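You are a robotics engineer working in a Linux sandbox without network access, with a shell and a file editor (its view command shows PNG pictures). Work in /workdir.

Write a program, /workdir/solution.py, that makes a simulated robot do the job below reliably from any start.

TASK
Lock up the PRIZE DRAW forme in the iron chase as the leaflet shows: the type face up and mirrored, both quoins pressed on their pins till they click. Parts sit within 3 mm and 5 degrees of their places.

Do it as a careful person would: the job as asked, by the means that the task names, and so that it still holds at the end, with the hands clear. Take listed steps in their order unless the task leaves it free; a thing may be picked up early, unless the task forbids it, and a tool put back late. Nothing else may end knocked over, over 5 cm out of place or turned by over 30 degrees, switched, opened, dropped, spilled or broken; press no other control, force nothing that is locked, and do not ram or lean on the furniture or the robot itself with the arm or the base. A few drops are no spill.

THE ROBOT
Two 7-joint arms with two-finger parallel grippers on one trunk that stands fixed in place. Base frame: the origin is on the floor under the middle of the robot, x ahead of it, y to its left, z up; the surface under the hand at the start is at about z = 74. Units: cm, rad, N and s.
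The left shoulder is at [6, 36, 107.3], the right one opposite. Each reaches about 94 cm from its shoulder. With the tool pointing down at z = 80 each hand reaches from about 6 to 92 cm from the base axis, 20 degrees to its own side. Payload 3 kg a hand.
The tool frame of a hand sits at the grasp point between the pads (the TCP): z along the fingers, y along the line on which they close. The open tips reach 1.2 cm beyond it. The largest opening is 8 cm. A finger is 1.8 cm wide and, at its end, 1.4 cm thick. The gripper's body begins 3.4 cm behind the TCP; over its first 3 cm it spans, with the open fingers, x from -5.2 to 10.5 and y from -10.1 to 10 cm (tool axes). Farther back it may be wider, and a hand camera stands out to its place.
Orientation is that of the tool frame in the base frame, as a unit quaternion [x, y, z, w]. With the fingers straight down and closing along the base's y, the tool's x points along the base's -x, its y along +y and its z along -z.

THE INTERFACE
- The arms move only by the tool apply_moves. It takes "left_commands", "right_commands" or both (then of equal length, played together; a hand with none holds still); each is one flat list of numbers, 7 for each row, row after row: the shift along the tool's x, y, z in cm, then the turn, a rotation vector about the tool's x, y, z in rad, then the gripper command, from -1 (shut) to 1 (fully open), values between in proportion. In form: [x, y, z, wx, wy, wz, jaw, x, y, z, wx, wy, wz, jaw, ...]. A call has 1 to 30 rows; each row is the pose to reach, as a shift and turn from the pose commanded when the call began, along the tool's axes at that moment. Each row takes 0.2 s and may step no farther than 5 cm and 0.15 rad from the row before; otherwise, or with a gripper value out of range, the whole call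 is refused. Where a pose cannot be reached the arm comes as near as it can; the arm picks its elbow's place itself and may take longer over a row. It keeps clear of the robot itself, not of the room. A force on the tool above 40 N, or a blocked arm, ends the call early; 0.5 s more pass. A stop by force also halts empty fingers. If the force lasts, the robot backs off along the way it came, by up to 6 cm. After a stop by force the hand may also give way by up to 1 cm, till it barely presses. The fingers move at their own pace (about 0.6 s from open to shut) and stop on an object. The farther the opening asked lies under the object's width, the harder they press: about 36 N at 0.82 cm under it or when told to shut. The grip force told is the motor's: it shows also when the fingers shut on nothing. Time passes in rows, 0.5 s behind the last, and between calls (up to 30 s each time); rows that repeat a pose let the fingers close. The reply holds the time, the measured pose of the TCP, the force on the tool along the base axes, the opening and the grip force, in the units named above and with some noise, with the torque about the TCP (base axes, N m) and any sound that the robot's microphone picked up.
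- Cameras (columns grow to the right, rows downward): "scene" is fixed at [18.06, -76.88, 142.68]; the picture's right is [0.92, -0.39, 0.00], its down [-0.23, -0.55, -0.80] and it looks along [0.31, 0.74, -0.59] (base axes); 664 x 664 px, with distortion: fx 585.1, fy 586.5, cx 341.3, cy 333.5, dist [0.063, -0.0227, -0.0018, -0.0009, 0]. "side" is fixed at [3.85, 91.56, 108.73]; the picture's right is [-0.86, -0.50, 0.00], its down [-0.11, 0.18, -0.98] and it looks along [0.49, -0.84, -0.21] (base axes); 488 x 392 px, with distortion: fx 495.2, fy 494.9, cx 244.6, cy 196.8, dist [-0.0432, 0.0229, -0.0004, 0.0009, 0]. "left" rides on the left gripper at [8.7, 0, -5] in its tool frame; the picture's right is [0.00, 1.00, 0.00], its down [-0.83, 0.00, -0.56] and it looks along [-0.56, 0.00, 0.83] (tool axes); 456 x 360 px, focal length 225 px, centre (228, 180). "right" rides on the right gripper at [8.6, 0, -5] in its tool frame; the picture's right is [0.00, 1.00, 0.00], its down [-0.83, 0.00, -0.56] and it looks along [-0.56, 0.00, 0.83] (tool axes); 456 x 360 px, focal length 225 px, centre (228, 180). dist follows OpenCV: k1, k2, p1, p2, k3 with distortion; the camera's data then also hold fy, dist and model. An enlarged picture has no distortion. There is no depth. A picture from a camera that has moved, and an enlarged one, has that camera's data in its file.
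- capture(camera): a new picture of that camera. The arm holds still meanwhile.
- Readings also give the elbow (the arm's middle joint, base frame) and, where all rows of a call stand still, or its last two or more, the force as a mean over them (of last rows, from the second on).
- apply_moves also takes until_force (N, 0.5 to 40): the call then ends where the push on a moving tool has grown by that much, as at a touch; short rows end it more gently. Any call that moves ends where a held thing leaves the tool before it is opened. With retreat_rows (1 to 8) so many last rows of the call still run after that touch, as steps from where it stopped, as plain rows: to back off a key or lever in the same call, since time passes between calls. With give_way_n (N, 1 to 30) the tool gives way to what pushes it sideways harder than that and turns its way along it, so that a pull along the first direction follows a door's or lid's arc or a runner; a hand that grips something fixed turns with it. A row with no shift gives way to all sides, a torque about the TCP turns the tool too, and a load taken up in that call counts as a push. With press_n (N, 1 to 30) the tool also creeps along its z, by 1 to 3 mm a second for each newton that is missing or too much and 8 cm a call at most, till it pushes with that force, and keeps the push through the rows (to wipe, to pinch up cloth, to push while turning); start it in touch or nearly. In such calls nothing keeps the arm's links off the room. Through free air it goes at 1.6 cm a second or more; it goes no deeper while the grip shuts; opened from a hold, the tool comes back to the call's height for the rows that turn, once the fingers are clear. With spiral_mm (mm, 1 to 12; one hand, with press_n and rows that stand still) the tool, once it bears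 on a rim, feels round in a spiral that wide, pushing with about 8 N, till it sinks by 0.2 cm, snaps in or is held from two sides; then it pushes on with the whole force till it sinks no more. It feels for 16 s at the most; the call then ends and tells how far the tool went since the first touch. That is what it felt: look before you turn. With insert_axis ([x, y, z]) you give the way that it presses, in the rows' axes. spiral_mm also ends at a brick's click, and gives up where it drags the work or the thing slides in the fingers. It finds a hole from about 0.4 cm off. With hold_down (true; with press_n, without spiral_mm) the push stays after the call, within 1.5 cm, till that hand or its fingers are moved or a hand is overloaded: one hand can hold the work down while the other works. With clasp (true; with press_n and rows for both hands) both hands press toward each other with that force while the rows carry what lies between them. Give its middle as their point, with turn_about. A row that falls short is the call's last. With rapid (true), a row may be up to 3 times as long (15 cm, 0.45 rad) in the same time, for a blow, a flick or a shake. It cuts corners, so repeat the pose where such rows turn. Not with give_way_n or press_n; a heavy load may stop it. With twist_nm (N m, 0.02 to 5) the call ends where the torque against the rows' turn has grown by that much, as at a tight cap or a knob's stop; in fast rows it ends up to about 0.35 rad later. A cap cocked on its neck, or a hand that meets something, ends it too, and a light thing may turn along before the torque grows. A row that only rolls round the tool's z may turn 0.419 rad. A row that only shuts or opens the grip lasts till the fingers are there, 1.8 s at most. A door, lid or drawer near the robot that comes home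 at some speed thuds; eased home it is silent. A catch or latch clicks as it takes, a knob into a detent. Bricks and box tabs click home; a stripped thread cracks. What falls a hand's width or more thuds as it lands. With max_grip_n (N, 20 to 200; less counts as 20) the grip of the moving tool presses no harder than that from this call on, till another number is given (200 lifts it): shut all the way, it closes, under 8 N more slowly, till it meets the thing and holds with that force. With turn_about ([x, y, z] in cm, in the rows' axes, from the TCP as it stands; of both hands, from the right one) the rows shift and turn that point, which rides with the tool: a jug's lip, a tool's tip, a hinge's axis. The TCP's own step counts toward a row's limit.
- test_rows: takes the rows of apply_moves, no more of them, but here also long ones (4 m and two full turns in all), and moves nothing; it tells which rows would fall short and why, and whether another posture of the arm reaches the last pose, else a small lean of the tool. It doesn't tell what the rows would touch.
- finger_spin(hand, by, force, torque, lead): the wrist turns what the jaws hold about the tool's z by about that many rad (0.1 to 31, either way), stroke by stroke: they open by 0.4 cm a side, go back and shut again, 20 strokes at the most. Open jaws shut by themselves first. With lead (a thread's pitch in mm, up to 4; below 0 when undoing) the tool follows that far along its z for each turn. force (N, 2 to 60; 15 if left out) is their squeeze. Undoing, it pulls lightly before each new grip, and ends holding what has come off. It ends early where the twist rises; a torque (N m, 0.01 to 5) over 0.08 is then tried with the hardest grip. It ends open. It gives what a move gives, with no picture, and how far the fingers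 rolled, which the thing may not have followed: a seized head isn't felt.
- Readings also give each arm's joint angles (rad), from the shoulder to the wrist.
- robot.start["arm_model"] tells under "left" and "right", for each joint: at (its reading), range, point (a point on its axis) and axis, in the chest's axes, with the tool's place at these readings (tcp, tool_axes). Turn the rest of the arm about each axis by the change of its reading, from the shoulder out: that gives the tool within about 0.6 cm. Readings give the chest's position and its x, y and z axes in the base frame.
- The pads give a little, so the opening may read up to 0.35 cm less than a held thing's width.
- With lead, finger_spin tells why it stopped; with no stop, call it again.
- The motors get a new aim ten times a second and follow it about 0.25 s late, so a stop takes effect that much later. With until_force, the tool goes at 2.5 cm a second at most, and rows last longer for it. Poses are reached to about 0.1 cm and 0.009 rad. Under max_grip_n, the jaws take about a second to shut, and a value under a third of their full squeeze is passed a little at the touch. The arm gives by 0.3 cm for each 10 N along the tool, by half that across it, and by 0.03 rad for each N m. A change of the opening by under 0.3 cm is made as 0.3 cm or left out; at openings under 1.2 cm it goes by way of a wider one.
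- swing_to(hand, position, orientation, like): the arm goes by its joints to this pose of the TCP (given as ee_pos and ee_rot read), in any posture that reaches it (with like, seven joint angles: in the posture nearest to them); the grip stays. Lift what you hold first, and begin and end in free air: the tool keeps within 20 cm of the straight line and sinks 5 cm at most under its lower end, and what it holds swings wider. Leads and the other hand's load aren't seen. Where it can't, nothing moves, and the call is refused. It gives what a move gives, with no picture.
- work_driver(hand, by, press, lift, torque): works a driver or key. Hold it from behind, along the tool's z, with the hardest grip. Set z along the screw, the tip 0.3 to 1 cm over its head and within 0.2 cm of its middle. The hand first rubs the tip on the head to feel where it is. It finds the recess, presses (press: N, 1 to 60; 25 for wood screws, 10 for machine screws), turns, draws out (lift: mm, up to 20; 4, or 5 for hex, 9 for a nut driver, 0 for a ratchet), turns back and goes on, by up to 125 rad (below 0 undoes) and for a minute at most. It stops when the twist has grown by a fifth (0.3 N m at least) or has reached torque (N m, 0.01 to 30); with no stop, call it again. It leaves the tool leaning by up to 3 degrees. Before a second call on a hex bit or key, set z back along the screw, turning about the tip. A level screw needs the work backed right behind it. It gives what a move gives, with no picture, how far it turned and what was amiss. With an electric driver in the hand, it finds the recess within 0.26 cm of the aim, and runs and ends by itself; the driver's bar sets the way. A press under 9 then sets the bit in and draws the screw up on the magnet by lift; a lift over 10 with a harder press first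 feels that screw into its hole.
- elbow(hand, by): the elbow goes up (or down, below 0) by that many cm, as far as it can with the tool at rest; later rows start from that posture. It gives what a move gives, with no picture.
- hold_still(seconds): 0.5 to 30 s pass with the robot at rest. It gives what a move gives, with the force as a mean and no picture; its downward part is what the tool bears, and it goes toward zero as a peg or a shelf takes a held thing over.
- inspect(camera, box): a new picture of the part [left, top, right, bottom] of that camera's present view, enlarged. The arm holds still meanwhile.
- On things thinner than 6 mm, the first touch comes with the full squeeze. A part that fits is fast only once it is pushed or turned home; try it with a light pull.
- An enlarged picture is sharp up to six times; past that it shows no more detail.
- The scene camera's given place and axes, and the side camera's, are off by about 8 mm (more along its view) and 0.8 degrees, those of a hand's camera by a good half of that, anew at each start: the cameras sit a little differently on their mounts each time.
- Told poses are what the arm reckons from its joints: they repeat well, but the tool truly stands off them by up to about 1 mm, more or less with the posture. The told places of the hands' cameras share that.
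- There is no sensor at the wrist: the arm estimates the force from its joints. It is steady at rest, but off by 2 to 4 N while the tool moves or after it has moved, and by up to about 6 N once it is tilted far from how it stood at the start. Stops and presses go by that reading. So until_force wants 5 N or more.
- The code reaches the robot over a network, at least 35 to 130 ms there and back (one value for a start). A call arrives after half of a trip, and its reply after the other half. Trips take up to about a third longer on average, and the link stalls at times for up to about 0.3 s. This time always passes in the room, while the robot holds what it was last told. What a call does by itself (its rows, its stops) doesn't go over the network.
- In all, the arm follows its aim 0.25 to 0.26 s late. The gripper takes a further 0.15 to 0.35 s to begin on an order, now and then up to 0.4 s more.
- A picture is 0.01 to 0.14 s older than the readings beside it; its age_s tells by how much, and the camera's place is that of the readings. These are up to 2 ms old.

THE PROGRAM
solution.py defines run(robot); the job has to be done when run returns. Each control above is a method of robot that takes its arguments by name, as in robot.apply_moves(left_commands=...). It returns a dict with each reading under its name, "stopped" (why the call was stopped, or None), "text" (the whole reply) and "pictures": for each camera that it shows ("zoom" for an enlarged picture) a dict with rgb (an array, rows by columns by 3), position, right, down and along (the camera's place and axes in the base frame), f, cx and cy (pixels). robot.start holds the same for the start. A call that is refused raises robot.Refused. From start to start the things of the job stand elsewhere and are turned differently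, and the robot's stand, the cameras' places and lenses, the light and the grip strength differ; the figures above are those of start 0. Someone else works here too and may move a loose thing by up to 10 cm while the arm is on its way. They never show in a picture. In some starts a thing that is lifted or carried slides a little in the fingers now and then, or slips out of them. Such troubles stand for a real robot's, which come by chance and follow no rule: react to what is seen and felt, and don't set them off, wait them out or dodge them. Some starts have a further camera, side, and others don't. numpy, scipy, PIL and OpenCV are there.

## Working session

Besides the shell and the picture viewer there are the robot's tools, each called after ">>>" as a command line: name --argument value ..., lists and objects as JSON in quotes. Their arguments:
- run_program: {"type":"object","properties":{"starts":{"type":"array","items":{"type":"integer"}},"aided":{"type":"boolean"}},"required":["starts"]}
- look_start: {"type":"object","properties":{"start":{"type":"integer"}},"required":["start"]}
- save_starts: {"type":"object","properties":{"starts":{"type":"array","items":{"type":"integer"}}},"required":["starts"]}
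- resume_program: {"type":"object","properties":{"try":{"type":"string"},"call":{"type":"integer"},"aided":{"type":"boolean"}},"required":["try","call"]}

Start 0 reads:
time: 0.0
left_ee_pos: [46.09, 31.46, 102.35]
left_ee_rot: [0.0, 1.0, 0.0, 0.0]
left_ft_force: [0.0, 0.0, 0.0]
left_wrist_torque: [0.0, 0.0, 0.0]
left_width: 8.01
left_gripper_force: 0.0
left_joint angles: [0.058, -0.379, 0.054, 2.599, 0.026, 0.922, 0.094]
left_elbow: [1.88, 35.79, 139.7]
right_ee_pos: [48.11, -5.52, 101.83]
right_ee_rot: [0.0, 1.0, 0.0, 0.0]
right_ft_force: [0.0, 0.0, 0.0]
right_wrist_torque: [0.0, 0.0, 0.0]
right_width: 8.01
right_gripper_force: 0.0
right_joint angles: [0.496, -0.021, 0.131, 2.239, 0.005, 0.925, 0.623]
right_elbow: [12.1, -31.49, 139.1]
chest position: [-0.02, -0.02, 107.3]
chest axes: [[1.0, 0.0004, 0.0], [-0.0004, 1.0, 0.0], [0.0, 0.0, 1.0]]
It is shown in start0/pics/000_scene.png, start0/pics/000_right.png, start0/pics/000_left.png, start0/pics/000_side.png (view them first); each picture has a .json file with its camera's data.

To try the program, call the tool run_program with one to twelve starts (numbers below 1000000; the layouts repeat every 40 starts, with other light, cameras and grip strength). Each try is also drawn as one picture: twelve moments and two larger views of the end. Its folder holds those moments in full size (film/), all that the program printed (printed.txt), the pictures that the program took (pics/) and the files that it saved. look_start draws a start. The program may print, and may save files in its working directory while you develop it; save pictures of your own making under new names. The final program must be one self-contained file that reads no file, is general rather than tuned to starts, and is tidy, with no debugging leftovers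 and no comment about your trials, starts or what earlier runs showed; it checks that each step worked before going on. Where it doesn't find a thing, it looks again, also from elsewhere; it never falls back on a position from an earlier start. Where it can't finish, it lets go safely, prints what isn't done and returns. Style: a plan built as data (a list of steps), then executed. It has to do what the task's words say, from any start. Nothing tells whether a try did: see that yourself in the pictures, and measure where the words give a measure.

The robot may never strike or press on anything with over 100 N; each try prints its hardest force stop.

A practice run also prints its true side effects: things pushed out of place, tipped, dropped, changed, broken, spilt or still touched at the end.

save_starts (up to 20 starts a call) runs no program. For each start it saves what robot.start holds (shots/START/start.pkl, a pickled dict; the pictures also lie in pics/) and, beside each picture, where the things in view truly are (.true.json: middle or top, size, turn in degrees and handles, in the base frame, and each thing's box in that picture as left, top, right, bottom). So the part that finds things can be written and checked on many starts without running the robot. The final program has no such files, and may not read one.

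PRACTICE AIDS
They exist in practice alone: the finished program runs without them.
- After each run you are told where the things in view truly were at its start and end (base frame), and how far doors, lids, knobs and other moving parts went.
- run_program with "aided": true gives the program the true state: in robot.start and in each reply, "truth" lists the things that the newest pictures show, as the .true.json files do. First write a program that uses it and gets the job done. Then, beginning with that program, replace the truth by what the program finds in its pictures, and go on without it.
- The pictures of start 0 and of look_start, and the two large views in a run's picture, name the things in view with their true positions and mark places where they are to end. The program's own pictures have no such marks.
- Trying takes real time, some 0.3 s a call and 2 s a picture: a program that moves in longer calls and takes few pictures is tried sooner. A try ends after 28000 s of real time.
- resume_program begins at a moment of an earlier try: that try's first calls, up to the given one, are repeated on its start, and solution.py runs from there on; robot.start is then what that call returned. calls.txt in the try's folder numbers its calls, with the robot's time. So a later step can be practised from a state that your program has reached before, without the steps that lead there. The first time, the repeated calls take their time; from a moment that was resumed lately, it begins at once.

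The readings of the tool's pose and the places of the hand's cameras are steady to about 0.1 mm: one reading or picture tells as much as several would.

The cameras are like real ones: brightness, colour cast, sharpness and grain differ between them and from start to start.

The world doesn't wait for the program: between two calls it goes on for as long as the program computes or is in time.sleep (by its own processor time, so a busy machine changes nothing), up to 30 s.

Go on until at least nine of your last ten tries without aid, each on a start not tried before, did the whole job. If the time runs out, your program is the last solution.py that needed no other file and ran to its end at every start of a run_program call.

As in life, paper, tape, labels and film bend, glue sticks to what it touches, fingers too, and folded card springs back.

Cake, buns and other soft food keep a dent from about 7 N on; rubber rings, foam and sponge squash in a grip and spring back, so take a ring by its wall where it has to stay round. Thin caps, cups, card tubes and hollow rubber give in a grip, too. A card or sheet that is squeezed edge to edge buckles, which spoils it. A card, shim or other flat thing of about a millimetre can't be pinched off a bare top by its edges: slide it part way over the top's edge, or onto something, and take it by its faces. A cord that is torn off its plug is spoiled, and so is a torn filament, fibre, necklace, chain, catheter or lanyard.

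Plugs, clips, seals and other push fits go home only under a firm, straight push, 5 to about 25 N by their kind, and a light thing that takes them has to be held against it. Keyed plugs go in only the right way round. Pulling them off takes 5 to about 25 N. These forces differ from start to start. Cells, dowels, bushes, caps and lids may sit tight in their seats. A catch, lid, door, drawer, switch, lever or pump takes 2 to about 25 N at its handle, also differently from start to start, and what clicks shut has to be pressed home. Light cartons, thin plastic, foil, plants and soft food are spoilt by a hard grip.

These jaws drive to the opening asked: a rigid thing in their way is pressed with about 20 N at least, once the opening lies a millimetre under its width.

```bash
cd /workdir; ls -laR . | head -50; cat start0/pics/*.json; nproc; free -g
```

```text
.:
total 16
drwxr-xr-x  4 agent agent 4096 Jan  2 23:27 .
drwxr-xr-x 22 root  root  4096 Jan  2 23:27 ..
drwxr-xr-x  2 agent agent 4096 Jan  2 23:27 pics
drwxr-xr-x  3 agent agent 4096 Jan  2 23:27 start0

./pics:
total 8
drwxr-xr-x 2 agent agent 4096 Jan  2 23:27 .
drwxr-xr-x 4 agent agent 4096 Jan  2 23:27 ..

./start0:
total 12
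drwxr-xr-x 3 agent agent 4096 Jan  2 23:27 .
drwxr-xr-x 4 agent agent 4096 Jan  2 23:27 ..
drwxr-xr-x 2 agent agent 4096 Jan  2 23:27 pics

./start0/pics:
total 1548
drwxr-xr-x 2 agent agent   4096 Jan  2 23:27 .
drwxr-xr-x 3 agent agent   4096 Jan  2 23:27 ..
-rw-r--r-- 1 agent agent    194 Jan  1  1970 000_left.json
-rw-r--r-- 1 agent agent 283450 Jan  1  1970 000_left.png
-rw-r--r-- 1 agent agent    189 Jan  1  1970 000_right.json
-rw-r--r-- 1 agent agent 259118 Jan  1  1970 000_right.png
-rw-r--r-- 1 agent agent    276 Jan  1  1970 000_scene.json
-rw-r--r-- 1 agent agent 700713 Jan  1  1970 000_scene.png
-rw-r--r-- 1 agent agent    275 Jan  1  1970 000_side.json
-rw-r--r-- 1 agent agent 305813 Jan  1  1970 000_side.png
{"position": [37.27, 31.58, 107.31], "right": [-0.0012, 1.0, -0.0003], "down": [0.8262, 0.0012, 0.5634], "along": [0.5634, 0.0004, -0.8262], "f": 224.8, "cx": 228.0, "cy": 180.0, "age_s": 0.089}{"position": [39.4, -5.54, 106.77], "right": [-0.0001, 1.0, 0.0002], "down": [0.8262, 0.0, 0.5634], "along": [0.5634, 0.0002, -0.8262], "f": 224.8, "cx": 228.0, "cy": 180.0, "age_s": 0.101}{"position": [18.06, -76.88, 142.68], "right": [0.9203, -0.3913, 0.0], "down": [-0.2328, -0.5474, -0.8038], "along": [0.3145, 0.7397, -0.5949], "f": 585.1, "cx": 341.3, "cy": 333.5, "fy": 586.5, "dist": [0.063, -0.0227, -0.0018, -0.0009, 0], "model": "radial", "age_s": 0.083}{"position": [3.85, 91.56, 108.73], "right": [-0.8633, -0.5047, 0.0], "down": [-0.1074, 0.1837, -0.9771], "along": [0.4932, -0.8435, -0.2128], "f": 495.2, "cx": 244.6, "cy": 196.8, "fy": 494.9, "dist": [-0.0432, 0.0229, -0.0004, 0.0009, 0], "model": "radial", "age_s": 0.091}2
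               total        used        free      shared  buff/cache   available
Mem:               3           0           3           0           0           3
Swap:              0           0           0
```

View /workdir/start0/pics/000_scene.png

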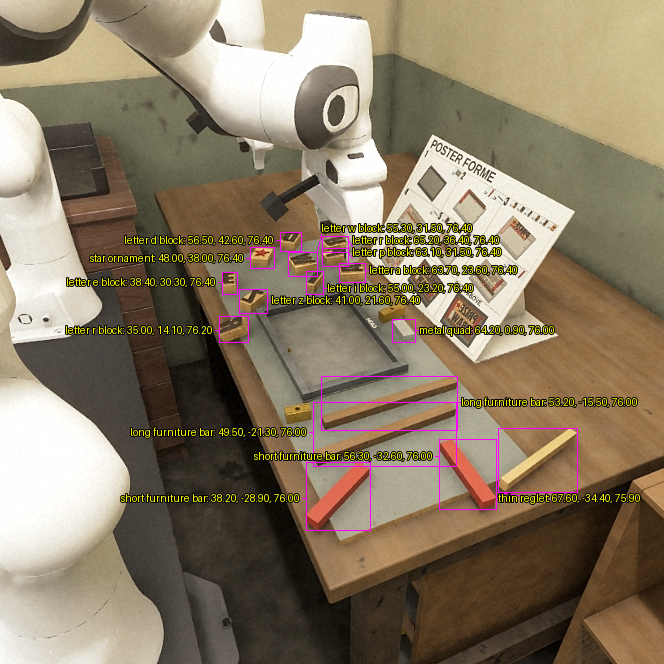

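View /workdir/start0/pics/000_right.png

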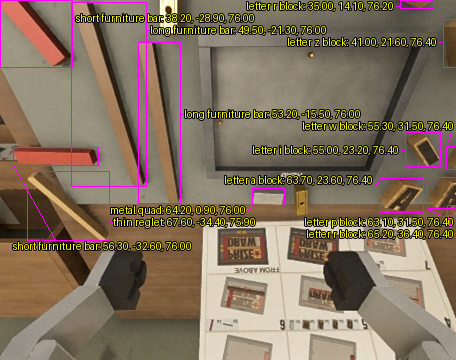

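View /workdir/start0/pics/000_left.png

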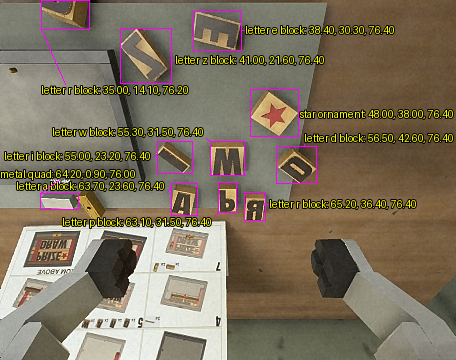

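View /workdir/start0/pics/000_side.png

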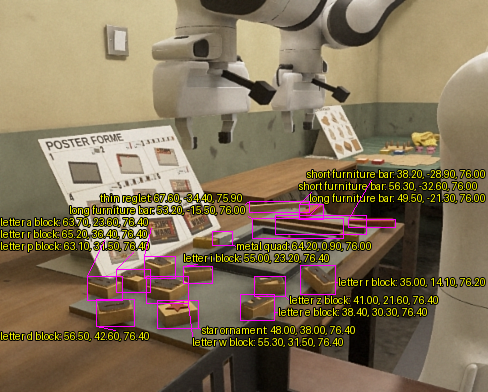

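>>> save_starts --starts '[0,1,2,3,4,5,6,7,8,9,10,11,12,13,14,15,16,17,18,19]'

```text
shots/0: start.pkl, pics/000_scene.true.json, pics/000_right.true.json, pics/000_left.true.json, pics/000_side.true.json
shots/1: start.pkl, pics/000_scene.true.json, pics/000_right.true.json, pics/000_left.true.json, pics/000_side.true.json
shots/2: start.pkl, pics/000_scene.true.json, pics/000_right.true.json, pics/000_left.true.json, pics/000_side.true.json
shots/3: start.pkl, pics/000_scene.true.json, pics/000_right.true.json, pics/000_left.true.json, pics/000_side.true.json
shots/4: start.pkl, pics/000_scene.true.json, pics/000_right.true.json, pics/000_left.true.json, pics/000_side.true.json
shots/5: start.pkl, pics/000_scene.true.json, pics/000_right.true.json, pics/000_left.true.json, pics/000_side.true.json
shots/6: start.pkl, pics/000_scene.true.json, pics/000_right.true.json, pics/000_left.true.json, pics/000_side.true.json
shots/7: start.pkl, pics/000_scene.true.json, pics/000_right.true.json, pics/000_left.true.json, pics/000_side.true.json
shots/8: start.pkl, pics/000_scene.true.json, pics/000_right.true.json, pics/000_left.true.json, pics/000_side.true.json
shots/9: start.pkl, pics/000_scene.true.json, pics/000_right.true.json, pics/000_left.true.json, pics/000_side.true.json
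shots/10: start.pkl, pics/000_scene.true.json, pics/000_right.true.json, pics/000_left.true.json, pics/000_side.true.json
shots/11: start.pkl, pics/000_scene.true.json, pics/000_right.true.json, pics/000_left.true.json, pics/000_side.true.json
shots/12: start.pkl, pics/000_scene.true.json, pics/000_right.true.json, pics/000_left.true.json, pics/000_side.true.json
shots/13: start.pkl, pics/000_scene.true.json, pics/000_right.true.json, pics/000_left.true.json, pics/000_side.true.json
shots/14: start.pkl, pics/000_scene.true.json, pics/000_right.true.json, pics/000_left.true.json, pics/000_side.true.json
shots/15: start.pkl, pics/000_scene.true.json, pics/000_right.true.json, pics/000_left.true.json, pics/000_side.true.json
shots/16: start.pkl, pics/000_scene.true.json, pics/000_right.true.json, pics/000_left.true.json, pics/000_side.true.json
shots/17: start.pkl, pics/000_scene.true.json, pics/000_right.true.json, pics/000_left.true.json, pics/000_side.true.json
shots/18: start.pkl, pics/000_scene.true.json, pics/000_right.true.json, pics/000_left.true.json, pics/000_side.true.json
shots/19: start.pkl, pics/000_scene.true.json, pics/000_right.true.json, pics/000_left.true.json, pics/000_side.true.json
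```

```bash
cd /workdir; ls shots shots/0 shots/0/pics; cat shots/0/pics/*scene*.true.json; python3 -c "
import cv2, scipy, numpy, sys; print(cv2.__version__, scipy.__version__, numpy.__version__, sys.version)"; pip list 2>/dev/null
```

```text
shots:
0
1
10
11
12
13
14
15
16
17
18
19
2
3
4
5
6
7
8
9

shots/0:
pics
start.pkl

shots/0/pics:
000_left.json
000_left.png
000_left.true.json
000_right.json
000_right.png
000_right.true.json
000_scene.json
000_scene.png
000_scene.true.json
000_side.json
000_side.png
000_side.true.json
{"time_s": 0.0, "things": [{"name": "letter p block", "centre": [63.1, 31.5, 76.4], "size": [3.1, 5.1, 2.3], "yaw": -90.0, "tilt": 0, "foot_top_z": [75.2, 77.5], "box": [322, 248, 348, 266]}, {"name": "letter r block", "centre": [35.0, 14.1, 76.2], "size": [3.3, 5.1, 2.3], "yaw": -107.0, "tilt": 23, "foot_top_z": [74.0, 78.4], "box": [219, 316, 248, 342]}, {"name": "letter i block", "centre": [55.0, 23.2, 76.4], "size": [1.8, 5.1, 2.3], "yaw": -43.0, "tilt": 0, "foot_top_z": [75.2, 77.5], "box": [306, 271, 323, 294]}, {"name": "letter z block", "centre": [41.0, 21.6, 76.4], "size": [2.9, 5.1, 2.3], "yaw": -55.0, "tilt": 0, "foot_top_z": [75.2, 77.5], "box": [239, 289, 267, 313]}, {"name": "letter e block", "centre": [38.4, 30.3, 76.4], "size": [2.7, 5.1, 2.3], "yaw": 167.0, "tilt": 0, "foot_top_z": [75.2, 77.5], "box": [222, 272, 237, 294]}, {"name": "star ornament", "centre": [48.0, 38.0, 76.4], "size": [4.0, 5.1, 2.3], "yaw": -33.0, "tilt": 0, "foot_top_z": [75.2, 77.5], "box": [250, 247, 274, 268]}, {"name": "letter d block", "centre": [56.5, 42.6, 76.4], "size": [3.5, 5.1, 2.3], "yaw": -38.0, "tilt": 0, "foot_top_z": [75.2, 77.5], "box": [280, 232, 301, 251]}, {"name": "letter r block", "centre": [65.2, 36.4, 76.4], "size": [3.3, 5.1, 2.3], "yaw":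 89.0, "tilt": 0, "foot_top_z": [75.2, 77.5], "box": [322, 236, 348, 252]}, {"name": "letter a block", "centre": [63.7, 23.6, 76.4], "size": [3.7, 5.1, 2.3], "yaw": 76.0, "tilt": 0, "foot_top_z": [75.2, 77.5], "box": [339, 263, 365, 282]}, {"name": "letter w block", "centre": [55.3, 31.5, 76.4], "size": [5.0, 5.1, 2.3], "yaw": -90.0, "tilt": 0, "foot_top_z": [75.2, 77.5], "box": [288, 252, 317, 276]}, {"name": "metal quad", "centre": [64.2, 0.9, 76.0], "size": [2.3, 5.1, 1.6], "yaw": -3.0, "tilt": 0, "foot_top_z": [75.2, 76.8], "box": [392, 319, 415, 342]}, {"name": "long furniture bar", "centre": [53.2, -15.5, 76.0], "size": [23.9, 1.7, 1.6], "yaw": 0.0, "tilt": 0, "foot_top_z": [75.2, 76.8], "box": [321, 376, 457, 430]}, {"name": "long furniture bar", "centre": [49.5, -21.3, 76.0], "size": [23.9, 1.7, 1.6], "yaw": -178.0, "tilt": 0, "foot_top_z": [75.2, 76.8], "box": [313, 402, 456, 466]}, {"name": "thin reglet", "centre": [67.6, -34.4, 75.9], "size": [17.8, 1.3, 1.6], "yaw": -163.0, "tilt": 7, "foot_top_z": [74.0, 77.8], "box": [498, 428, 577, 492]}, {"name": "short furniture bar", "centre": [56.3, -32.6, 76.0], "size": [2.1, 11.4, 1.6], "yaw": -2.0, "tilt": 0, "foot_top_z": [75.2, 76.8], "box": [439, 439, 496, 509]}, {"name": "short furniture bar", "centre": [38.2, -28.9, 76.0], "size": [2.1, 11.4, 1.6], "yaw": 118.0, "tilt": 0, "foot_top_z": [75.2, 76.8], "box": [306, 462, 370, 530]}]}4.12.0 1.16.1 2.3.5 3.13.15 (main, Aug  5 2026, 12:25:43) [GCC 15.3.0]
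```

```bash
cd /workdir; python3 -c "
import pickle, json
s=pickle.load(open('shots/0/start.pkl','rb'))
for k,v in s.items():
    if k=='pictures':
        for c,p in v.items(): print(c,{a:(b if a!='rgb' else (b.shape,b.dtype)) for a,b in p.items()})
    else: print(k,repr(v))
import glob
names=set()
keys=set()
for f in glob.glob('shots/*/pics/*.true.json'):
    j=json.load(open(f)); keys|=set(j)
    for t in j['things']: names.add(t['name']); keys|=set(t)
print(names,keys)
"
cat > mont.py <<'E'
import sys, cv2, numpy as np
def mont(files,out,cols=4,w=None):
    ims=[cv2.imread(f) if isinstance(f,str) else f for f in files]
    if w: ims=[cv2.resize(i,(w,int(i.shape[0]*w/i.shape[1])),interpolation=cv2.INTER_AREA if w<i.shape[1] else cv2.INTER_CUBIC) for i in ims]
    H=max(i.shape[0] for i in ims);W=max(i.shape[1] for i in ims)
    R=(len(ims)+cols-1)//cols
    M=np.zeros((R*H,cols*W,3),np.uint8)
    for k,i in enumerate(ims):
        M[k//cols*H:k//cols*H+i.shape[0],k%cols*W:k%cols*W+i.shape[1]]=i
    cv2.imwrite(out,M)
if __name__=='__main__':
    mont(sys.argv[4:],sys.argv[1],int(sys.argv[2]),int(sys.argv[3]) or None)
E
mkdir -p v; python3 mont.py v/m.png 3 600 shots/{1,2,3,4,5,6}/pics/000_scene.png
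```

```text
stopped None
text 'time: 0.0\nleft_ee_pos: [46.09, 31.46, 102.35]\nleft_ee_rot: [0.0, 1.0, 0.0, 0.0]\nleft_ft_force: [0.0, 0.0, 0.0]\nleft_wrist_torque: [0.0, 0.0, 0.0]\nleft_width: 8.01\nleft_gripper_force: 0.0\nleft_joint angles: [0.058, -0.379, 0.054, 2.599, 0.026, 0.922, 0.094]\nleft_elbow: [1.88, 35.79, 139.7]\nright_ee_pos: [48.11, -5.52, 101.83]\nright_ee_rot: [0.0, 1.0, 0.0, 0.0]\nright_ft_force: [0.0, 0.0, 0.0]\nright_wrist_torque: [0.0, 0.0, 0.0]\nright_width: 8.01\nright_gripper_force: 0.0\nright_joint angles: [0.496, -0.021, 0.131, 2.239, 0.005, 0.925, 0.623]\nright_elbow: [12.1, -31.49, 139.1]\nchest position: [-0.02, -0.02, 107.3]\nchest axes: [[1.0, 0.0004, 0.0], [-0.0004, 1.0, 0.0], [0.0, 0.0, 1.0]]'
time 0.0
left_ee_pos [46.09, 31.46, 102.35]
left_ee_rot [0.0, 1.0, 0.0, 0.0]
left_ft_force [0.0, 0.0, 0.0]
left_wrist_torque [0.0, 0.0, 0.0]
left_width 8.01
left_gripper_force 0.0
left_joint angles [0.058, -0.379, 0.054, 2.599, 0.026, 0.922, 0.094]
left_elbow [1.88, 35.79, 139.7]
right_ee_pos [48.11, -5.52, 101.83]
right_ee_rot [0.0, 1.0, 0.0, 0.0]
right_ft_force [0.0, 0.0, 0.0]
right_wrist_torque [0.0, 0.0, 0.0]
right_width 8.01
right_gripper_force 0.0
right_joint angles [0.496, -0.021, 0.131, 2.239, 0.005, 0.925, 0.623]
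right_elbow [12.1, -31.49, 139.1]
chest position [-0.02, -0.02, 107.3]
chest axes [[1.0, 0.0004, 0.0], [-0.0004, 1.0, 0.0], [0.0, 0.0, 1.0]]
scene {'position': array([ 18.06, -76.88, 142.68]), 'right': array([ 0.9203, -0.3913,  0.    ]), 'down': array([-0.2328, -0.5474, -0.8038]), 'along': array([ 0.3145,  0.7397, -0.5949]), 'f': 585.1, 'cx': 341.3, 'cy': 333.5, 'fy': 586.5, 'dist': array([ 0.063 , -0.0227, -0.0018, -0.0009,  0.    ]), 'model': 'radial', 'age_s': 0.083, 'rgb': ((664, 664, 3), dtype('uint8'))}
right {'position': array([ 39.4 ,  -5.54, 106.77]), 'right': array([-1.e-04,  1.e+00,  2.e-04]), 'down': array([0.8262, 0.    , 0.5634]), 'along': array([ 5.634e-01,  2.000e-04, -8.262e-01]), 'f': 224.8, 'cx': 228.0, 'cy': 180.0, 'age_s': 0.101, 'rgb': ((360, 456, 3), dtype('uint8'))}
left {'position': array([ 37.27,  31.58, 107.31]), 'right': array([-1.2e-03,  1.0e+00, -3.0e-04]), 'down': array([0.8262, 0.0012, 0.5634]), 'along': array([ 5.634e-01,  4.000e-04, -8.262e-01]), 'f': 224.8, 'cx': 228.0, 'cy': 180.0, 'age_s': 0.089, 'rgb': ((360, 456, 3), dtype('uint8'))}
side {'position': array([  3.85,  91.56, 108.73]), 'right': array([-0.8633, -0.5047,  0.    ]), 'down': array([-0.1074,  0.1837, -0.9771]), 'along': array([ 0.4932, -0.8435, -0.2128]), 'f': 495.2, 'cx': 244.6, 'cy': 196.8, 'fy': 494.9, 'dist': array([-0.0432,  0.0229, -0.0004,  0.0009,  0.    ]), 'model': 'radial', 'age_s': 0.091, 'rgb': ((392, 488, 3), dtype('uint8'))}
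arm_model {'left': {'at': [0.05812, -0.37943, 0.05445, 2.5988, 0.02531, 0.92206, 0.09355], 'range': [[-2.86234, 2.86234], [-1.72788, 1.72788], [-2.86234, 2.86234], [0.10472, 3.03687], [-2.86234, 2.86234], [-0.57596, 3.12414], [-3.64774, 2.07694]], 'point': [[6.0, 36.0, 0.0], [6.0, 36.0, 0.0], [-5.68, 36.68, 29.35], [1.93, 35.79, 32.4], [37.33, 32.26, 15.76], [37.33, 32.26, 15.76], [46.09, 31.44, 5.06]], 'axis': [[0.0, 0.0, -1.0], [0.058, 0.9983, 0.0], [0.3697, -0.0215, -0.9289], [0.1084, 0.9939, 0.0201], [-0.7932, 0.0742, 0.6044], [0.0932, 0.9957, 0.0], [0.0002, 0.0, 1.0]], 'slides': [False, False, False, False, False, False, False], 'tcp': [46.09, 31.44, -4.94], 'tool_axes': [[-1.0, -0.0003, 0.0002], [-0.0003, 1.0, 0.0], [-0.0002, 0.0, -1.0]]}, 'right': {'at': [0.49515, -0.02164, 0.13055, 2.23873, 0.00436, 0.92468, 0.62361], 'range': [[-2.86234, 2.86234], [-1.72788, 1.72788], [-2.86234, 2.86234], [0.10472, 3.03687], [-2.86234, 2.86234], [-0.57596, 3.12414], [-3.64774, 2.07694]], 'point': [[6.0, -36.0, 0.0], [6.0, -36.0, 0.0], [5.4, -36.33, 31.59], [12.08, -31.49, 31.77], [40.98, -10.67, 15.22], [40.98, -10.67, 15.22], [48.12, -5.53, 4.52]], 'axis': [[0.0, 0.0, 1.0], [-0.4751, 0.8799, 0.0], [-0.0191, -0.0103, 0.9998], [-0.5857, 0.8106, -0.0028], [0.648, 0.4661, -0.6024], [-0.5835, 0.8121, 0.0007], [-0.0007, 0.0004, -1.0]], 'slides': [False, False, False, False, False, False, False], 'tcp': [48.12, -5.53, -5.48], 'tool_axes': [[-1.0, 0.0007, 0.0007], [0.0007, 1.0, 0.0004], [-0.0007, 0.0004, -1.0]]}}
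{'short furniture bar', 'letter a block', 'letter z block', 'long furniture bar', 'letter p block', 'letter w block', 'metal quad', 'letter e block', 'thin reglet', 'letter i block', 'star ornament', 'letter d block', 'letter r block'} {'yaw', 'name', 'tilt', 'things', 'box', 'size', 'foot_top_z', 'time_s', 'centre'}
```

View /workdir/v/m.png

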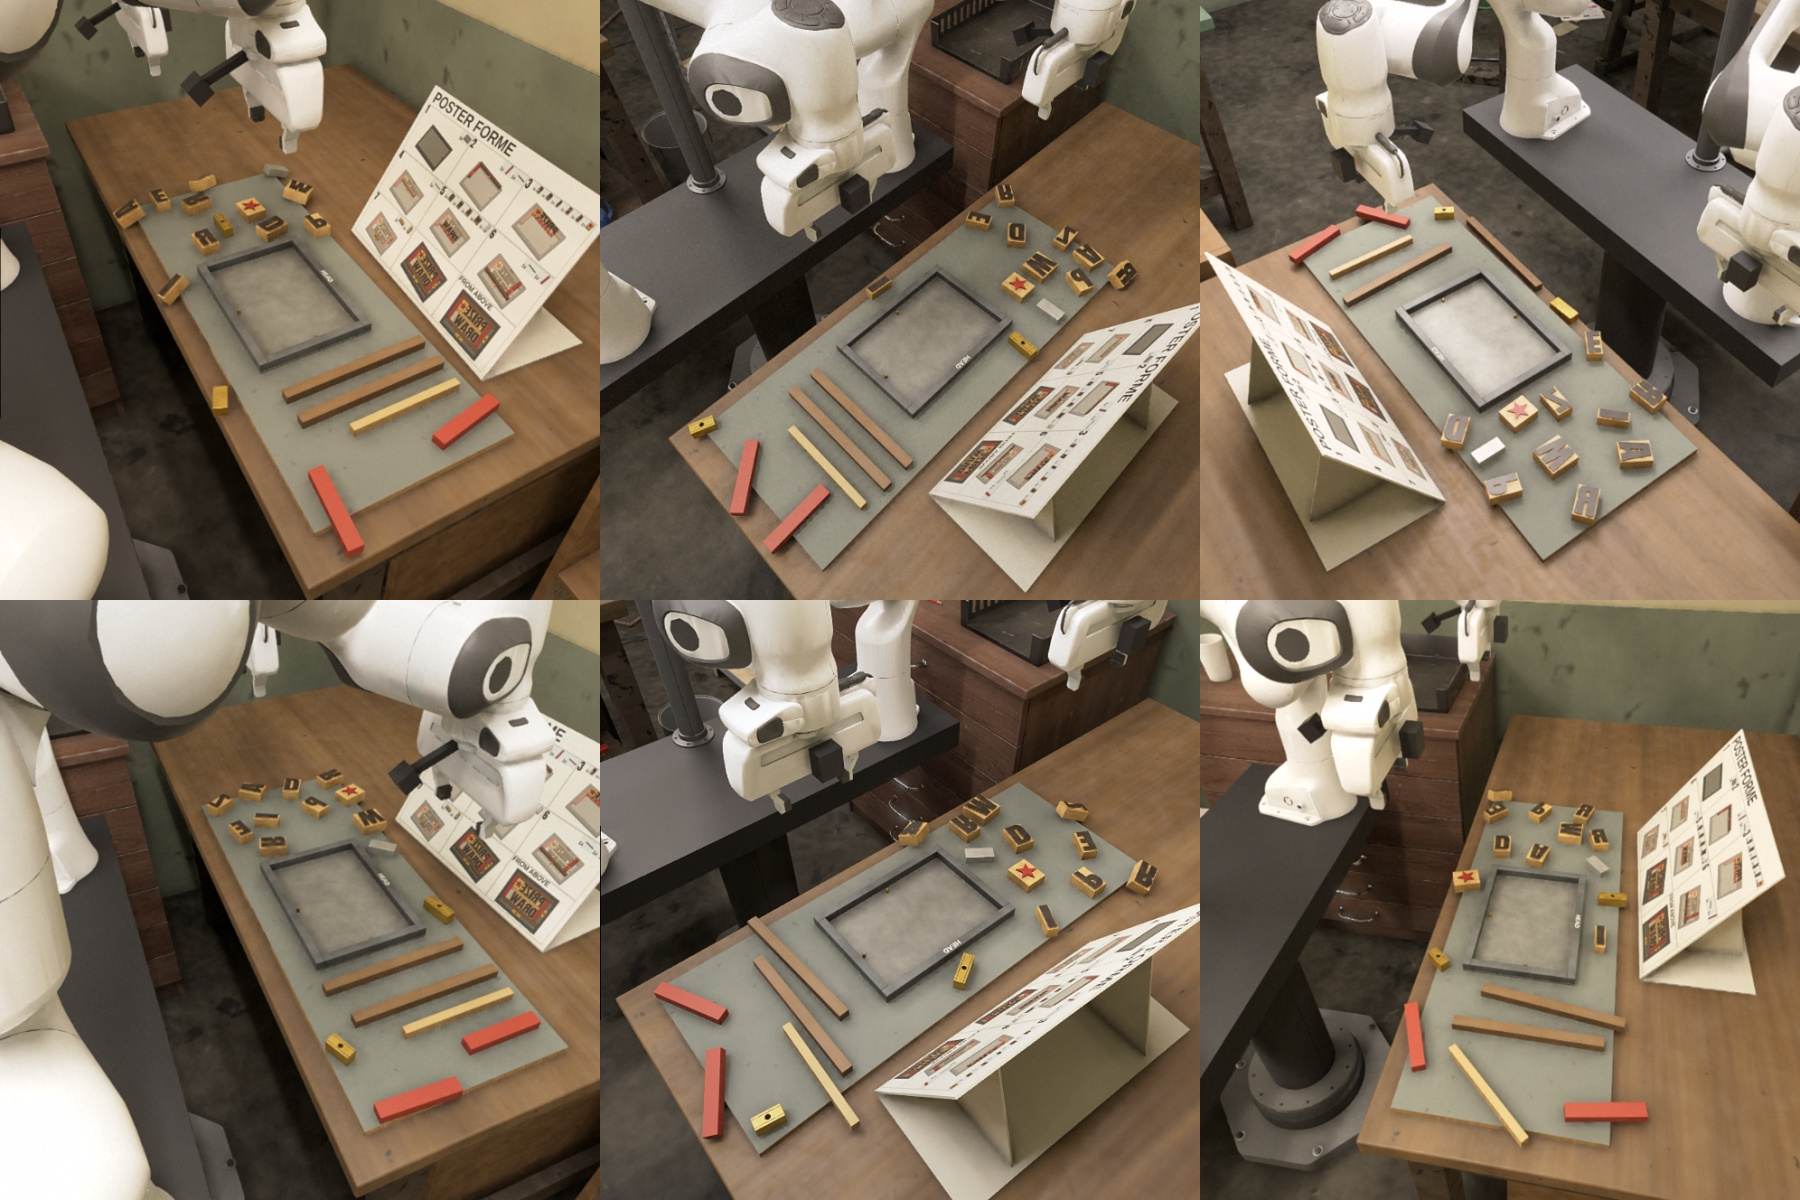

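```bash
cd /workdir; cat > base.py <<'E'
import numpy as np, cv2, pickle
from scipy.spatial.transform import Rotation as Rot
DOWN=np.array([[-1.,0,0],[0,1,0],[0,0,-1]])
def Rz(a): return Rot.from_rotvec([0,0,a]).as_matrix()
def Ry(a): return Rot.from_rotvec([0,a,0]).as_matrix()
def Rx(a): return Rot.from_rotvec([a,0,0]).as_matrix()
class Arm:
    def __init__(s,robot,name):
        s.r=robot;s.n=name;s.jaw=1.
        s.p=np.array(robot.start[name+'_ee_pos'],float);s.R=Rot.from_quat(robot.start[name+'_ee_rot']).as_matrix()
    def go(s,p,R=None,jaw=None,step=4.,hold=0,**kw):
        p=np.array(p,float);R=s.R if R is None else R
        if jaw is not None: s.jaw=jaw
        d=s.R.T@(p-s.p);w=Rot.from_matrix(s.R.T@R).as_rotvec()
        n=max(1,int(np.ceil(max(np.linalg.norm(d)/step,np.linalg.norm(w)/.14))))
        rows=[]
        for k in list(range(1,n+1))+[n]*hold: rows+=list(d*k/n)+list(w*k/n)+[s.jaw]
        r=s.r.apply_moves(**{s.n+'_commands':[float(x) for x in rows]},**kw)
        s.p=p;s.R=R
        if r['stopped']:
            print('stopped',r['stopped'])
            s.p=np.array(r[s.n+'_ee_pos'],float);s.R=Rot.from_quat(r[s.n+'_ee_rot']).as_matrix()
        return r
E
cat base.py > solution.py; cat >> solution.py <<'E'
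def run(robot):
    R=Arm(robot,'right');L=Arm(robot,'left')
    print(robot.start.get('truth'))
    r=L.go([46,42,105]); print(r['text']); print(r.keys(), r['pictures'].keys())
    r=R.go([50,8,103],Ry(-0.45)@DOWN); print(r['text'])
    r=robot.capture(camera='right'); print(r['text'])
    for box in [[100,60,356,300],[130,60,230,160],[230,60,330,160],[130,140,230,240],[230,140,330,240],[110,200,230,320],[230,200,350,320]]:
        r=robot.inspect(camera='right',box=box); p=r['pictures']['zoom']; print(r['time'],p['rgb'].shape,{k:v for k,v in p.items() if k!='rgb'})
    r=R.go([50,4,103],Ry(0.6)@DOWN); print(r['text'])
    r=robot.capture(camera='right'); print(r['text'])
    for box in [[0,0,456,360],[100,80,356,280],[190,150,266,210]]:
        r=robot.inspect(camera='right',box=box); p=r['pictures']['zoom']; print(r['time'],p['rgb'].shape,{k:v for k,v in p.items() if k!='rgb'})
    print(r['text'])
    print(r.get('truth'))
E
```

```text
(no output)
```

>>> run_program --starts '[0]' --aided true

```text
start 0: the program crashed; ended at 4 s after 4 calls; force stops 0; side effects: none; picture: runs/002_start0/film.png
truly, at the start (base frame, cm): letter p block middle [63.1, 31.5, 76.4], turned -90.0 degrees; letter r block middle [35.0, 14.1, 76.2], turned -107.0 degrees; letter i block middle [55.0, 23.2, 76.4], turned -43.0 degrees; letter z block middle [41.0, 21.6, 76.4], turned -55.0 degrees; letter e block middle [38.4, 30.3, 76.4], turned 167.0 degrees; star ornament middle [48.0, 38.0, 76.4], turned -33.0 degrees; letter d block middle [56.5, 42.6, 76.4], turned -38.0 degrees; letter r block middle [65.2, 36.4, 76.4], turned 89.0 degrees; letter a block middle [63.7, 23.6, 76.4], turned 76.0 degrees; letter w block middle [55.3, 31.5, 76.4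], turned -90.0 degrees; metal quad middle [64.2, 0.9, 76.0], turned -3.0 degrees; long furniture bar middle [53.2, -15.5, 76.0], turned 0.0 degrees; long furniture bar middle [49.5, -21.3, 76.0], turned -178.0 degrees; thin reglet middle [67.6, -34.4, 75.9], turned -163.0 degrees; short furniture bar middle [56.3, -32.6, 76.0], turned -2.0 degrees; short furniture bar middle [38.2, -28.9, 76.0], turned 118.0 degrees
truly, at the end (base frame, cm): letter p block middle [63.1, 31.5, 76.4], turned -90.0 degrees; letter r block middle [35.0, 14.1, 76.2], turned -107.0 degrees; letter i block middle [55.0, 23.2, 76.4], turned -43.0 degrees; letter z block middle [41.0, 21.6, 76.4], turned -55.0 degrees; letter e block middle [38.4, 30.3, 76.4], turned 167.0 degrees; star ornament middle [48.0, 38.0, 76.4], turned -33.0 degrees; letter d block middle [56.5, 42.6, 76.4], turned -38.0 degrees; letter r block middle [65.2, 36.4, 76.4], turned 89.0 degrees; letter a block middle [63.7, 23.6, 76.4], turned 76.0 degrees; letter w block middle [55.3, 31.5, 76.4], turned -90.0 degrees; metal quad middle [64.2, 0.9, 76.0], turned -3.0 degrees; long furniture bar middle [53.2, -15.5, 76.0], turned 0.0 degrees; long furniture bar middle [49.5, -21.3, 76.0], turned -178.0 degrees; thin reglet middle [67.6, -34.4, 75.9], turned -163.0 degrees; short furniture bar middle [56.3, -32.6, 76.0], turned -2.0 degrees; short furniture bar middle [38.2, -28.9, 76.0], turned 118.0 degrees
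e_pos: [46.02, 41.89, 105.01]
left_ee_rot: [0.0, 1.0, 0.0, 0.0]
left_ft_force: [-2.2, 0.3, 0.0]
left_wrist_torque: [0.0, -0.37, -0.08]
left_width: 8.01
left_gripper_force: 0.0
left_joint angles: [-0.047, -0.414, -0.094, 2.555, -0.045, 1.0, -0.108]
left_elbow: [0.81, 36.5, 139.5]
right_ee_pos: [48.11, -5.54, 101.83]
right_ee_rot: [0.0, 1.0, 0.0, 0.0]
right_ft_force: [0.5, -0.8, -0.7]
right_wrist_torque: [0.04, 0.01, -0.02]
right_width: 8.01
right_gripper_force: 0.1
right_joint angles: [0.496, -0.021, 0.131, 2.239, 0.005, 0.925, 0.623]
right_elbow: [12.1, -31.49, 139.1]
left joints allow a turn about the tool's z of: [4.363, -2.967]
chest position: [-0.02, -0.01, 107.3]
chest axes: [[1.0, 0.0, 0.0], [0.0, 1.0, 0.0], [0.0, 0.0, 1.0]]
dict_keys(['stopped', 'text', 'time', 'left_ee_pos', 'left_ee_rot', 'left_ft_force', 'left_wrist_torque', 'left_width', 'left_gripper_force', 'left_joint angles', 'left_elbow', 'right_ee_pos', 'right_ee_rot', 'right_ft_force', 'right_wrist_torque', 'right_width', 'right_gripper_force', 'right_joint angles', 'right_elbow', "left joints allow a turn about the tool's z of", 'chest position', 'chest axes', 'truth', 'pictures']) dict_keys([])
time: 4.1
left_ee_pos: [46.05, 41.92, 105.0]
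left_ee_rot: [0.0, 1.0, 0.0, 0.0]
left_ft_force: [-0.5, -0.1, 0.8]
left_wrist_torque: [0.12, -0.29, -0.14]
left_width: 8.01
left_gripper_force: 0.1
left_joint angles: [-0.047, -0.414, -0.096, 2.553, -0.045, 1.0, -0.108]
left_elbow: [0.81, 36.5, 139.5]
right_ee_pos: [50.07, 7.88, 103.01]
right_ee_rot: [0.002, 0.975, 0.002, 0.224]
right_ft_force: [-0.2, -1.1, -1.1]
right_wrist_torque: [-0.18, -0.16, 0.12]
right_width: 8.01
right_gripper_force: 0.0
right_joint angles: [0.634, 0.148, 0.204, 2.084, -0.588, 0.681, 1.255]
right_elbow: [15.19, -27.21, 137.38]
right joints allow a turn about the tool's z of: [0.873, -4.887]
chest position: [-0.02, -0.01, 107.3]
chest axes: [[1.0, 0.0, 0.0], [0.0, 1.0, -0.0001], [0.0, 0.0001, 1.0]]
taken
Traceback (most recent call last):
  File "solution.py", line 31, in run
    r=robot.inspect(camera='right',box=box); p=r['pictures']['zoom']; print(r['time'],p['rgb'].shape,{k:v for k,v in p.items() if k!='rgb'})
                                                                            ~^^^^^^^^
KeyError: 'time'
```

```bash
cd /workdir; sed -i "s/print(r\['time'\],p/print(list(r),p/; s/; print(r\['text'\])//; s/    print(robot.start.get('truth'))//; s/print(r.get('truth'))//" solution.py; ls -R runs
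```

```text
runs:
002_start0

runs/002_start0:
calls.txt
film
film.png
pics
printed.txt
solution.py

runs/002_start0/film:
00_0s.png
01_0s.png
02_0s.png
03_0s.png
04_0s.png
05_0s.png
06_4s.png
07_4s.png
08_4s.png
09_4s.png
10_4s.png
11_4s.png

runs/002_start0/pics:
000_left.json
000_left.png
000_right.json
000_right.png
000_scene.json
000_scene.png
000_side.json
000_side.png
003_right.json
003_right.png
004_zoom.json
004_zoom.png
```

>>> run_program --starts '[0]' --aided true

```text
start 0: the program ran to its end; ended at 6 s after 15 calls; force stops 0; side effects: none; picture: runs/003_start0/film.png
truly, at the start (base frame, cm): letter p block middle [63.1, 31.5, 76.4], turned -90.0 degrees; letter r block middle [35.0, 14.1, 76.2], turned -107.0 degrees; letter i block middle [55.0, 23.2, 76.4], turned -43.0 degrees; letter z block middle [41.0, 21.6, 76.4], turned -55.0 degrees; letter e block middle [38.4, 30.3, 76.4], turned 167.0 degrees; star ornament middle [48.0, 38.0, 76.4], turned -33.0 degrees; letter d block middle [56.5, 42.6, 76.4], turned -38.0 degrees; letter r block middle [65.2, 36.4, 76.4], turned 89.0 degrees; letter a block middle [63.7, 23.6, 76.4], turned 76.0 degrees; letter w block middle [55.3, 31.5, 76.4], turned -90.0 degrees; metal quad middle [64.2, 0.9, 76.0], turned -3.0 degrees; long furniture bar middle [53.2, -15.5, 76.0], turned 0.0 degrees; long furniture bar middle [49.5, -21.3, 76.0], turned -178.0 degrees; thin reglet middle [67.6, -34.4, 75.9], turned -163.0 degrees; short furniture bar middle [56.3, -32.6, 76.0], turned -2.0 degrees; short furniture bar middle [38.2, -28.9, 76.0], turned 118.0 degrees
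truly, at the end (base frame, cm): letter p block middle [63.1, 31.5, 76.4], turned -90.0 degrees; letter r block middle [35.0, 14.1, 76.2], turned -107.0 degrees; letter i block middle [55.0, 23.2, 76.4], turned -43.0 degrees; letter z block middle [41.0, 21.6, 76.4], turned -55.0 degrees; letter e block middle [38.4, 30.3, 76.4], turned 167.0 degrees; star ornament middle [48.0, 38.0, 76.4], turned -33.0 degrees; letter d block middle [56.5, 42.6, 76.4], turned -38.0 degrees; letter r block middle [65.2, 36.4, 76.4], turned 89.0 degrees; letter a block middle [63.7, 23.6, 76.4], turned 76.0 degrees; letter w block middle [55.3, 31.5, 76.4], turned -90.0 degrees; metal quad middle [64.2, 0.9, 76.0], turned -3.0 degrees; long furniture bar middle [53.2, -15.5, 76.0], turned 0.0 degrees; long furniture bar middle [49.5, -21.3, 76.0], turned -178.0 degrees; thin reglet middle [67.6, -34.4, 75.9], turned -163.0 degrees; short furniture bar middle [56.3, -32.6, 76.0], turned -2.0 degrees; short furniture bar middle [38.2, -28.9, 76.0], turned 118.0 degrees
3,  0.8653]), 'along': array([ 0.8653, -0.0015, -0.5012]), 'f': 809.3, 'cx': 40.8, 'cy': 432.0, 'age_s': 0.074}
['stopped', 'text', '3.60 times; it has an f, cx and cy of its own', 'truth', 'pictures'] (360, 456, 3) {'position': array([ 39.97,   7.97, 103.68]), 'right': array([0.003 , 1.    , 0.0021]), 'down': array([ 0.501 , -0.0034,  0.8654]), 'along': array([ 0.8654, -0.0016, -0.501 ]), 'f': 809.3, 'cx': 400.8, 'cy': 144.0, 'age_s': 0.101}
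['stopped', 'text', '3.60 times; it has an f, cx and cy of its own', 'truth', 'pictures'] (360, 456, 3) {'position': array([ 39.97,   7.97, 103.67]), 'right': array([0.003 , 1.    , 0.0022]), 'down': array([ 0.501 , -0.0034,  0.8654]), 'along': array([ 0.8654, -0.0015, -0.5011]), 'f': 809.3, 'cx': 40.8, 'cy': 144.0, 'age_s': 0.07}
['stopped', 'text', '3.00 times; it has an f, cx and cy of its own', 'truth', 'pictures'] (360, 456, 3) {'position': array([ 39.97,   7.97, 103.67]), 'right': array([0.003 , 1.    , 0.0022]), 'down': array([ 0.5011, -0.0035,  0.8654]), 'along': array([ 0.8654, -0.0016, -0.5011]), 'f': 674.4, 'cx': 402.0, 'cy': -60.0, 'age_s': 0.097}
['stopped', 'text', '3.00 times; it has an f, cx and cy of its own', 'truth', 'pictures'] (360, 456, 3) {'position': array([ 39.97,   7.97, 103.68]), 'right': array([0.0032, 1.    , 0.0024]), 'down': array([ 0.501 , -0.0037,  0.8654]), 'along': array([ 0.8654, -0.0016, -0.5011]), 'f': 674.4, 'cx': 42.0, 'cy': -60.0, 'age_s': 0.09}
['stopped', 'text', '1.00 times; it has an f, cx and cy of its own', 'truth', 'pictures'] (360, 456, 3) {'position': array([ 45.62,   3.95, 112.09]), 'right': array([0.0041, 1.    , 0.0023]), 'down': array([ 1.    , -0.0041, -0.0037]), 'along': array([-0.0036,  0.0023, -1.    ]), 'f': 224.8, 'cx': 228.0, 'cy': 180.0, 'age_s': 0.091}
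['stopped', 'text', '1.78 times; it has an f, cx and cy of its own', 'truth', 'pictures'] (360, 456, 3) {'position': array([ 45.63,   3.94, 112.09]), 'right': array([0.0041, 1.    , 0.0022]), 'down': array([ 1.    , -0.0041, -0.0036]), 'along': array([-0.0036,  0.0022, -1.    ]), 'f': 400.4, 'cx': 228.0, 'cy': 180.0, 'age_s': 0.074}
['stopped', 'text', '6.00 times; it has an f, cx and cy of its own', 'truth', 'pictures'] (360, 456, 3) {'position': array([ 45.63,   3.95, 112.08]), 'right': array([0.0041, 1.    , 0.002 ]), 'down': array([ 1.    , -0.0041, -0.0035]), 'along': array([-0.0035,  0.002 , -1.    ]), 'f': 1348.8, 'cx': 228.0, 'cy': 180.0, 'age_s': 0.077}
6.00 times; it has an f, cx and cy of its own
```

```bash
cd /workdir; ls runs/003_start0/pics; cat runs/003_start0/calls.txt; python3 -c "
import cv2,glob
from mont import mont
fs=sorted(f for f in glob.glob('runs/003_start0/pics/*.png') if '000_' not in f)
mont([cv2.imread(f)[::-1,::-1] for f in fs],'v/m.png',4)
"
```

```text
000_left.json
000_left.png
000_right.json
000_right.png
000_scene.json
000_scene.png
000_side.json
000_side.png
003_right.json
003_right.png
004_zoom.json
004_zoom.png
005_zoom.json
005_zoom.png
006_zoom.json
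006_zoom.png
007_zoom.json
007_zoom.png
008_zoom.json
008_zoom.png
009_zoom.json
009_zoom.png
010_zoom.json
010_zoom.png
013_right.json
013_right.png
014_zoom.json
014_zoom.png
015_zoom.json
015_zoom.png
016_zoom.json
016_zoom.png
1 1.2 s apply_moves
2 2.5 s apply_moves
3 2.6 s capture
4 2.7 s inspect
5 2.7 s inspect
6 2.8 s inspect
7 2.8 s inspect
8 2.9 s inspect
9 3.0 s inspect
10 3.0 s inspect
11 5.3 s apply_moves
12 5.4 s capture
13 5.5 s inspect
14 5.5 s inspect
15 5.6 s inspect
```

View /workdir/v/m.png

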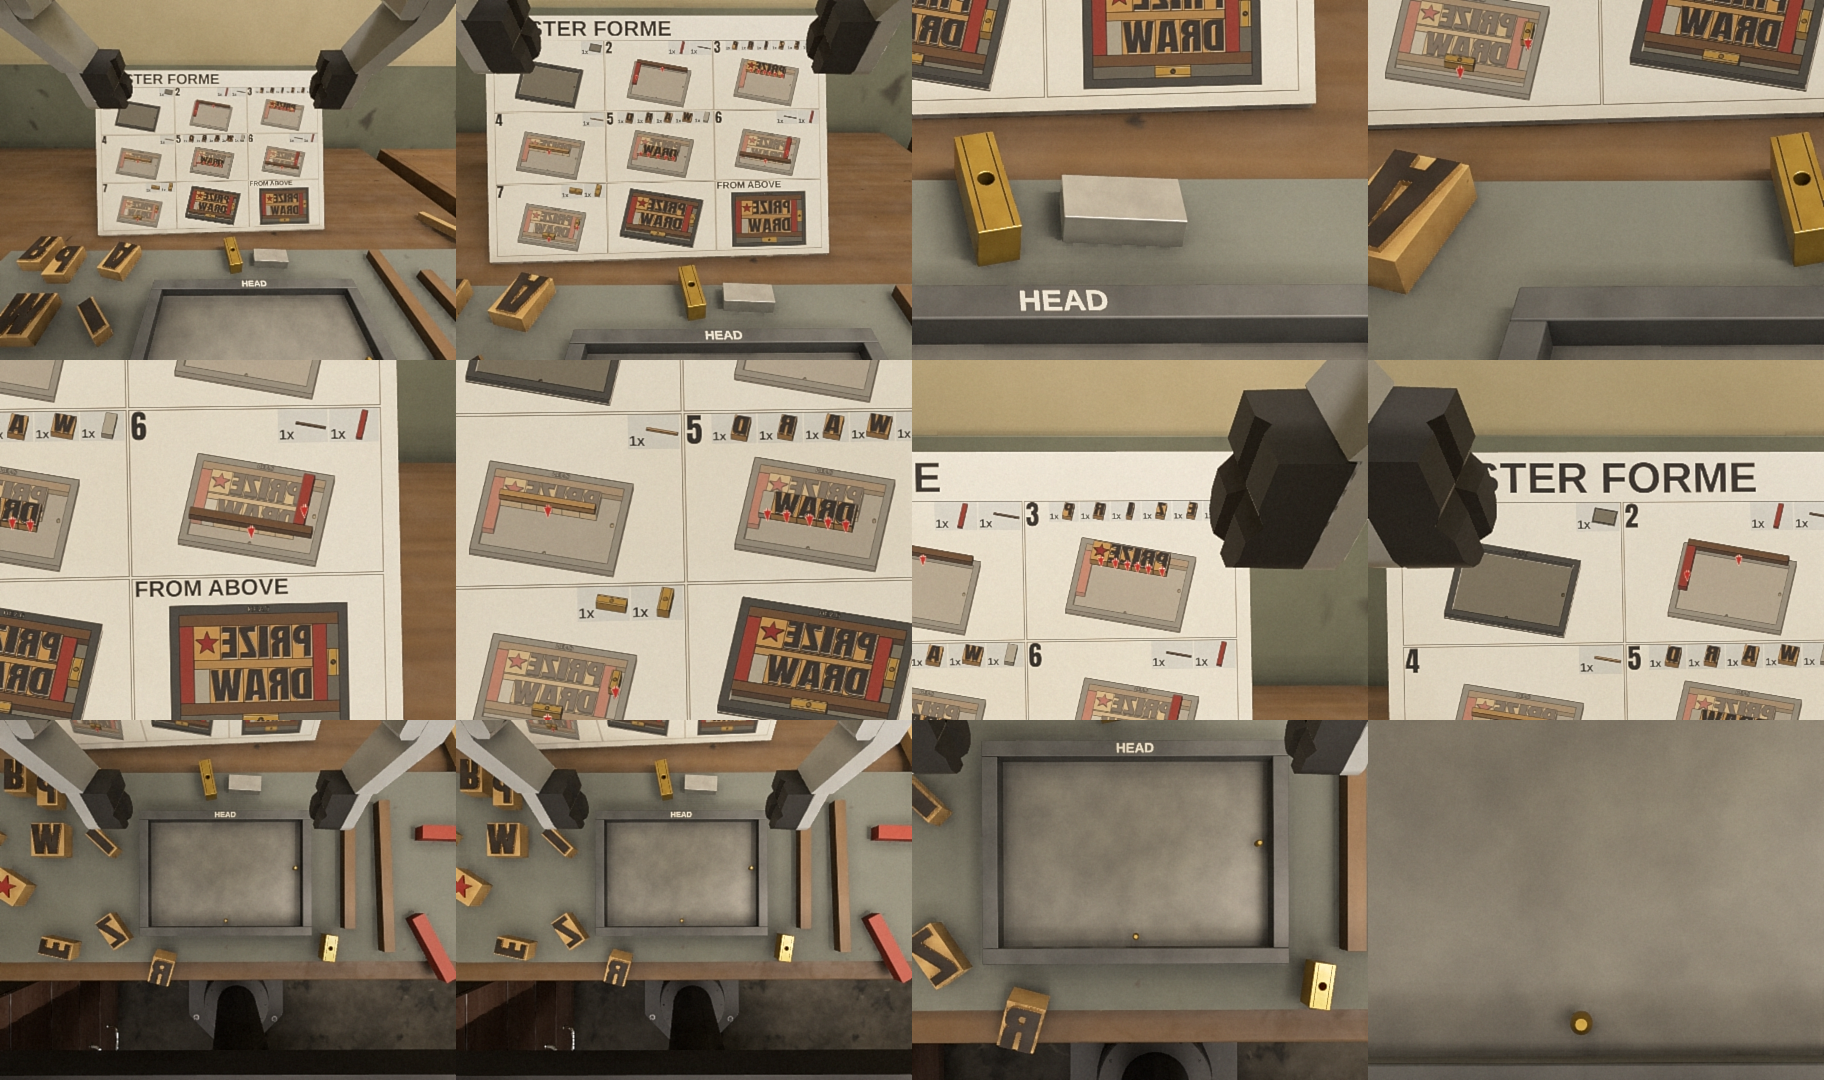

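```bash
cd /workdir; cat base.py > solution.py; cat >> solution.py <<'E'
def run(robot):
    R=Arm(robot,'right');L=Arm(robot,'left')
    r=L.go([46,42,105])
    r=R.go([50,8,103],Ry(-0.45)@DOWN)
    # 180-rotated picture coordinates
    for (x,y) in [(140,110),(210,110),(280,110),(138,158),(210,158),(285,158),(140,207),(212,207),(287,205)]:
        u,v=456-x,360-y
        r=robot.inspect(camera='right',box=[u-41,v-32,u+41,v+32])
    r=R.go([62,-1,92],Ry(-0.45)@DOWN)
    r=robot.capture(camera='right')
    robot.inspect(camera='right',box=[150,80,306,200])
    robot.inspect(camera='right',box=[150,100,228,160])
    robot.inspect(camera='right',box=[228,100,306,160])
    robot.inspect(camera='right',box=[150,140,228,200])
    robot.inspect(camera='right',box=[228,140,306,200])
E
```

```text
(no output)
```

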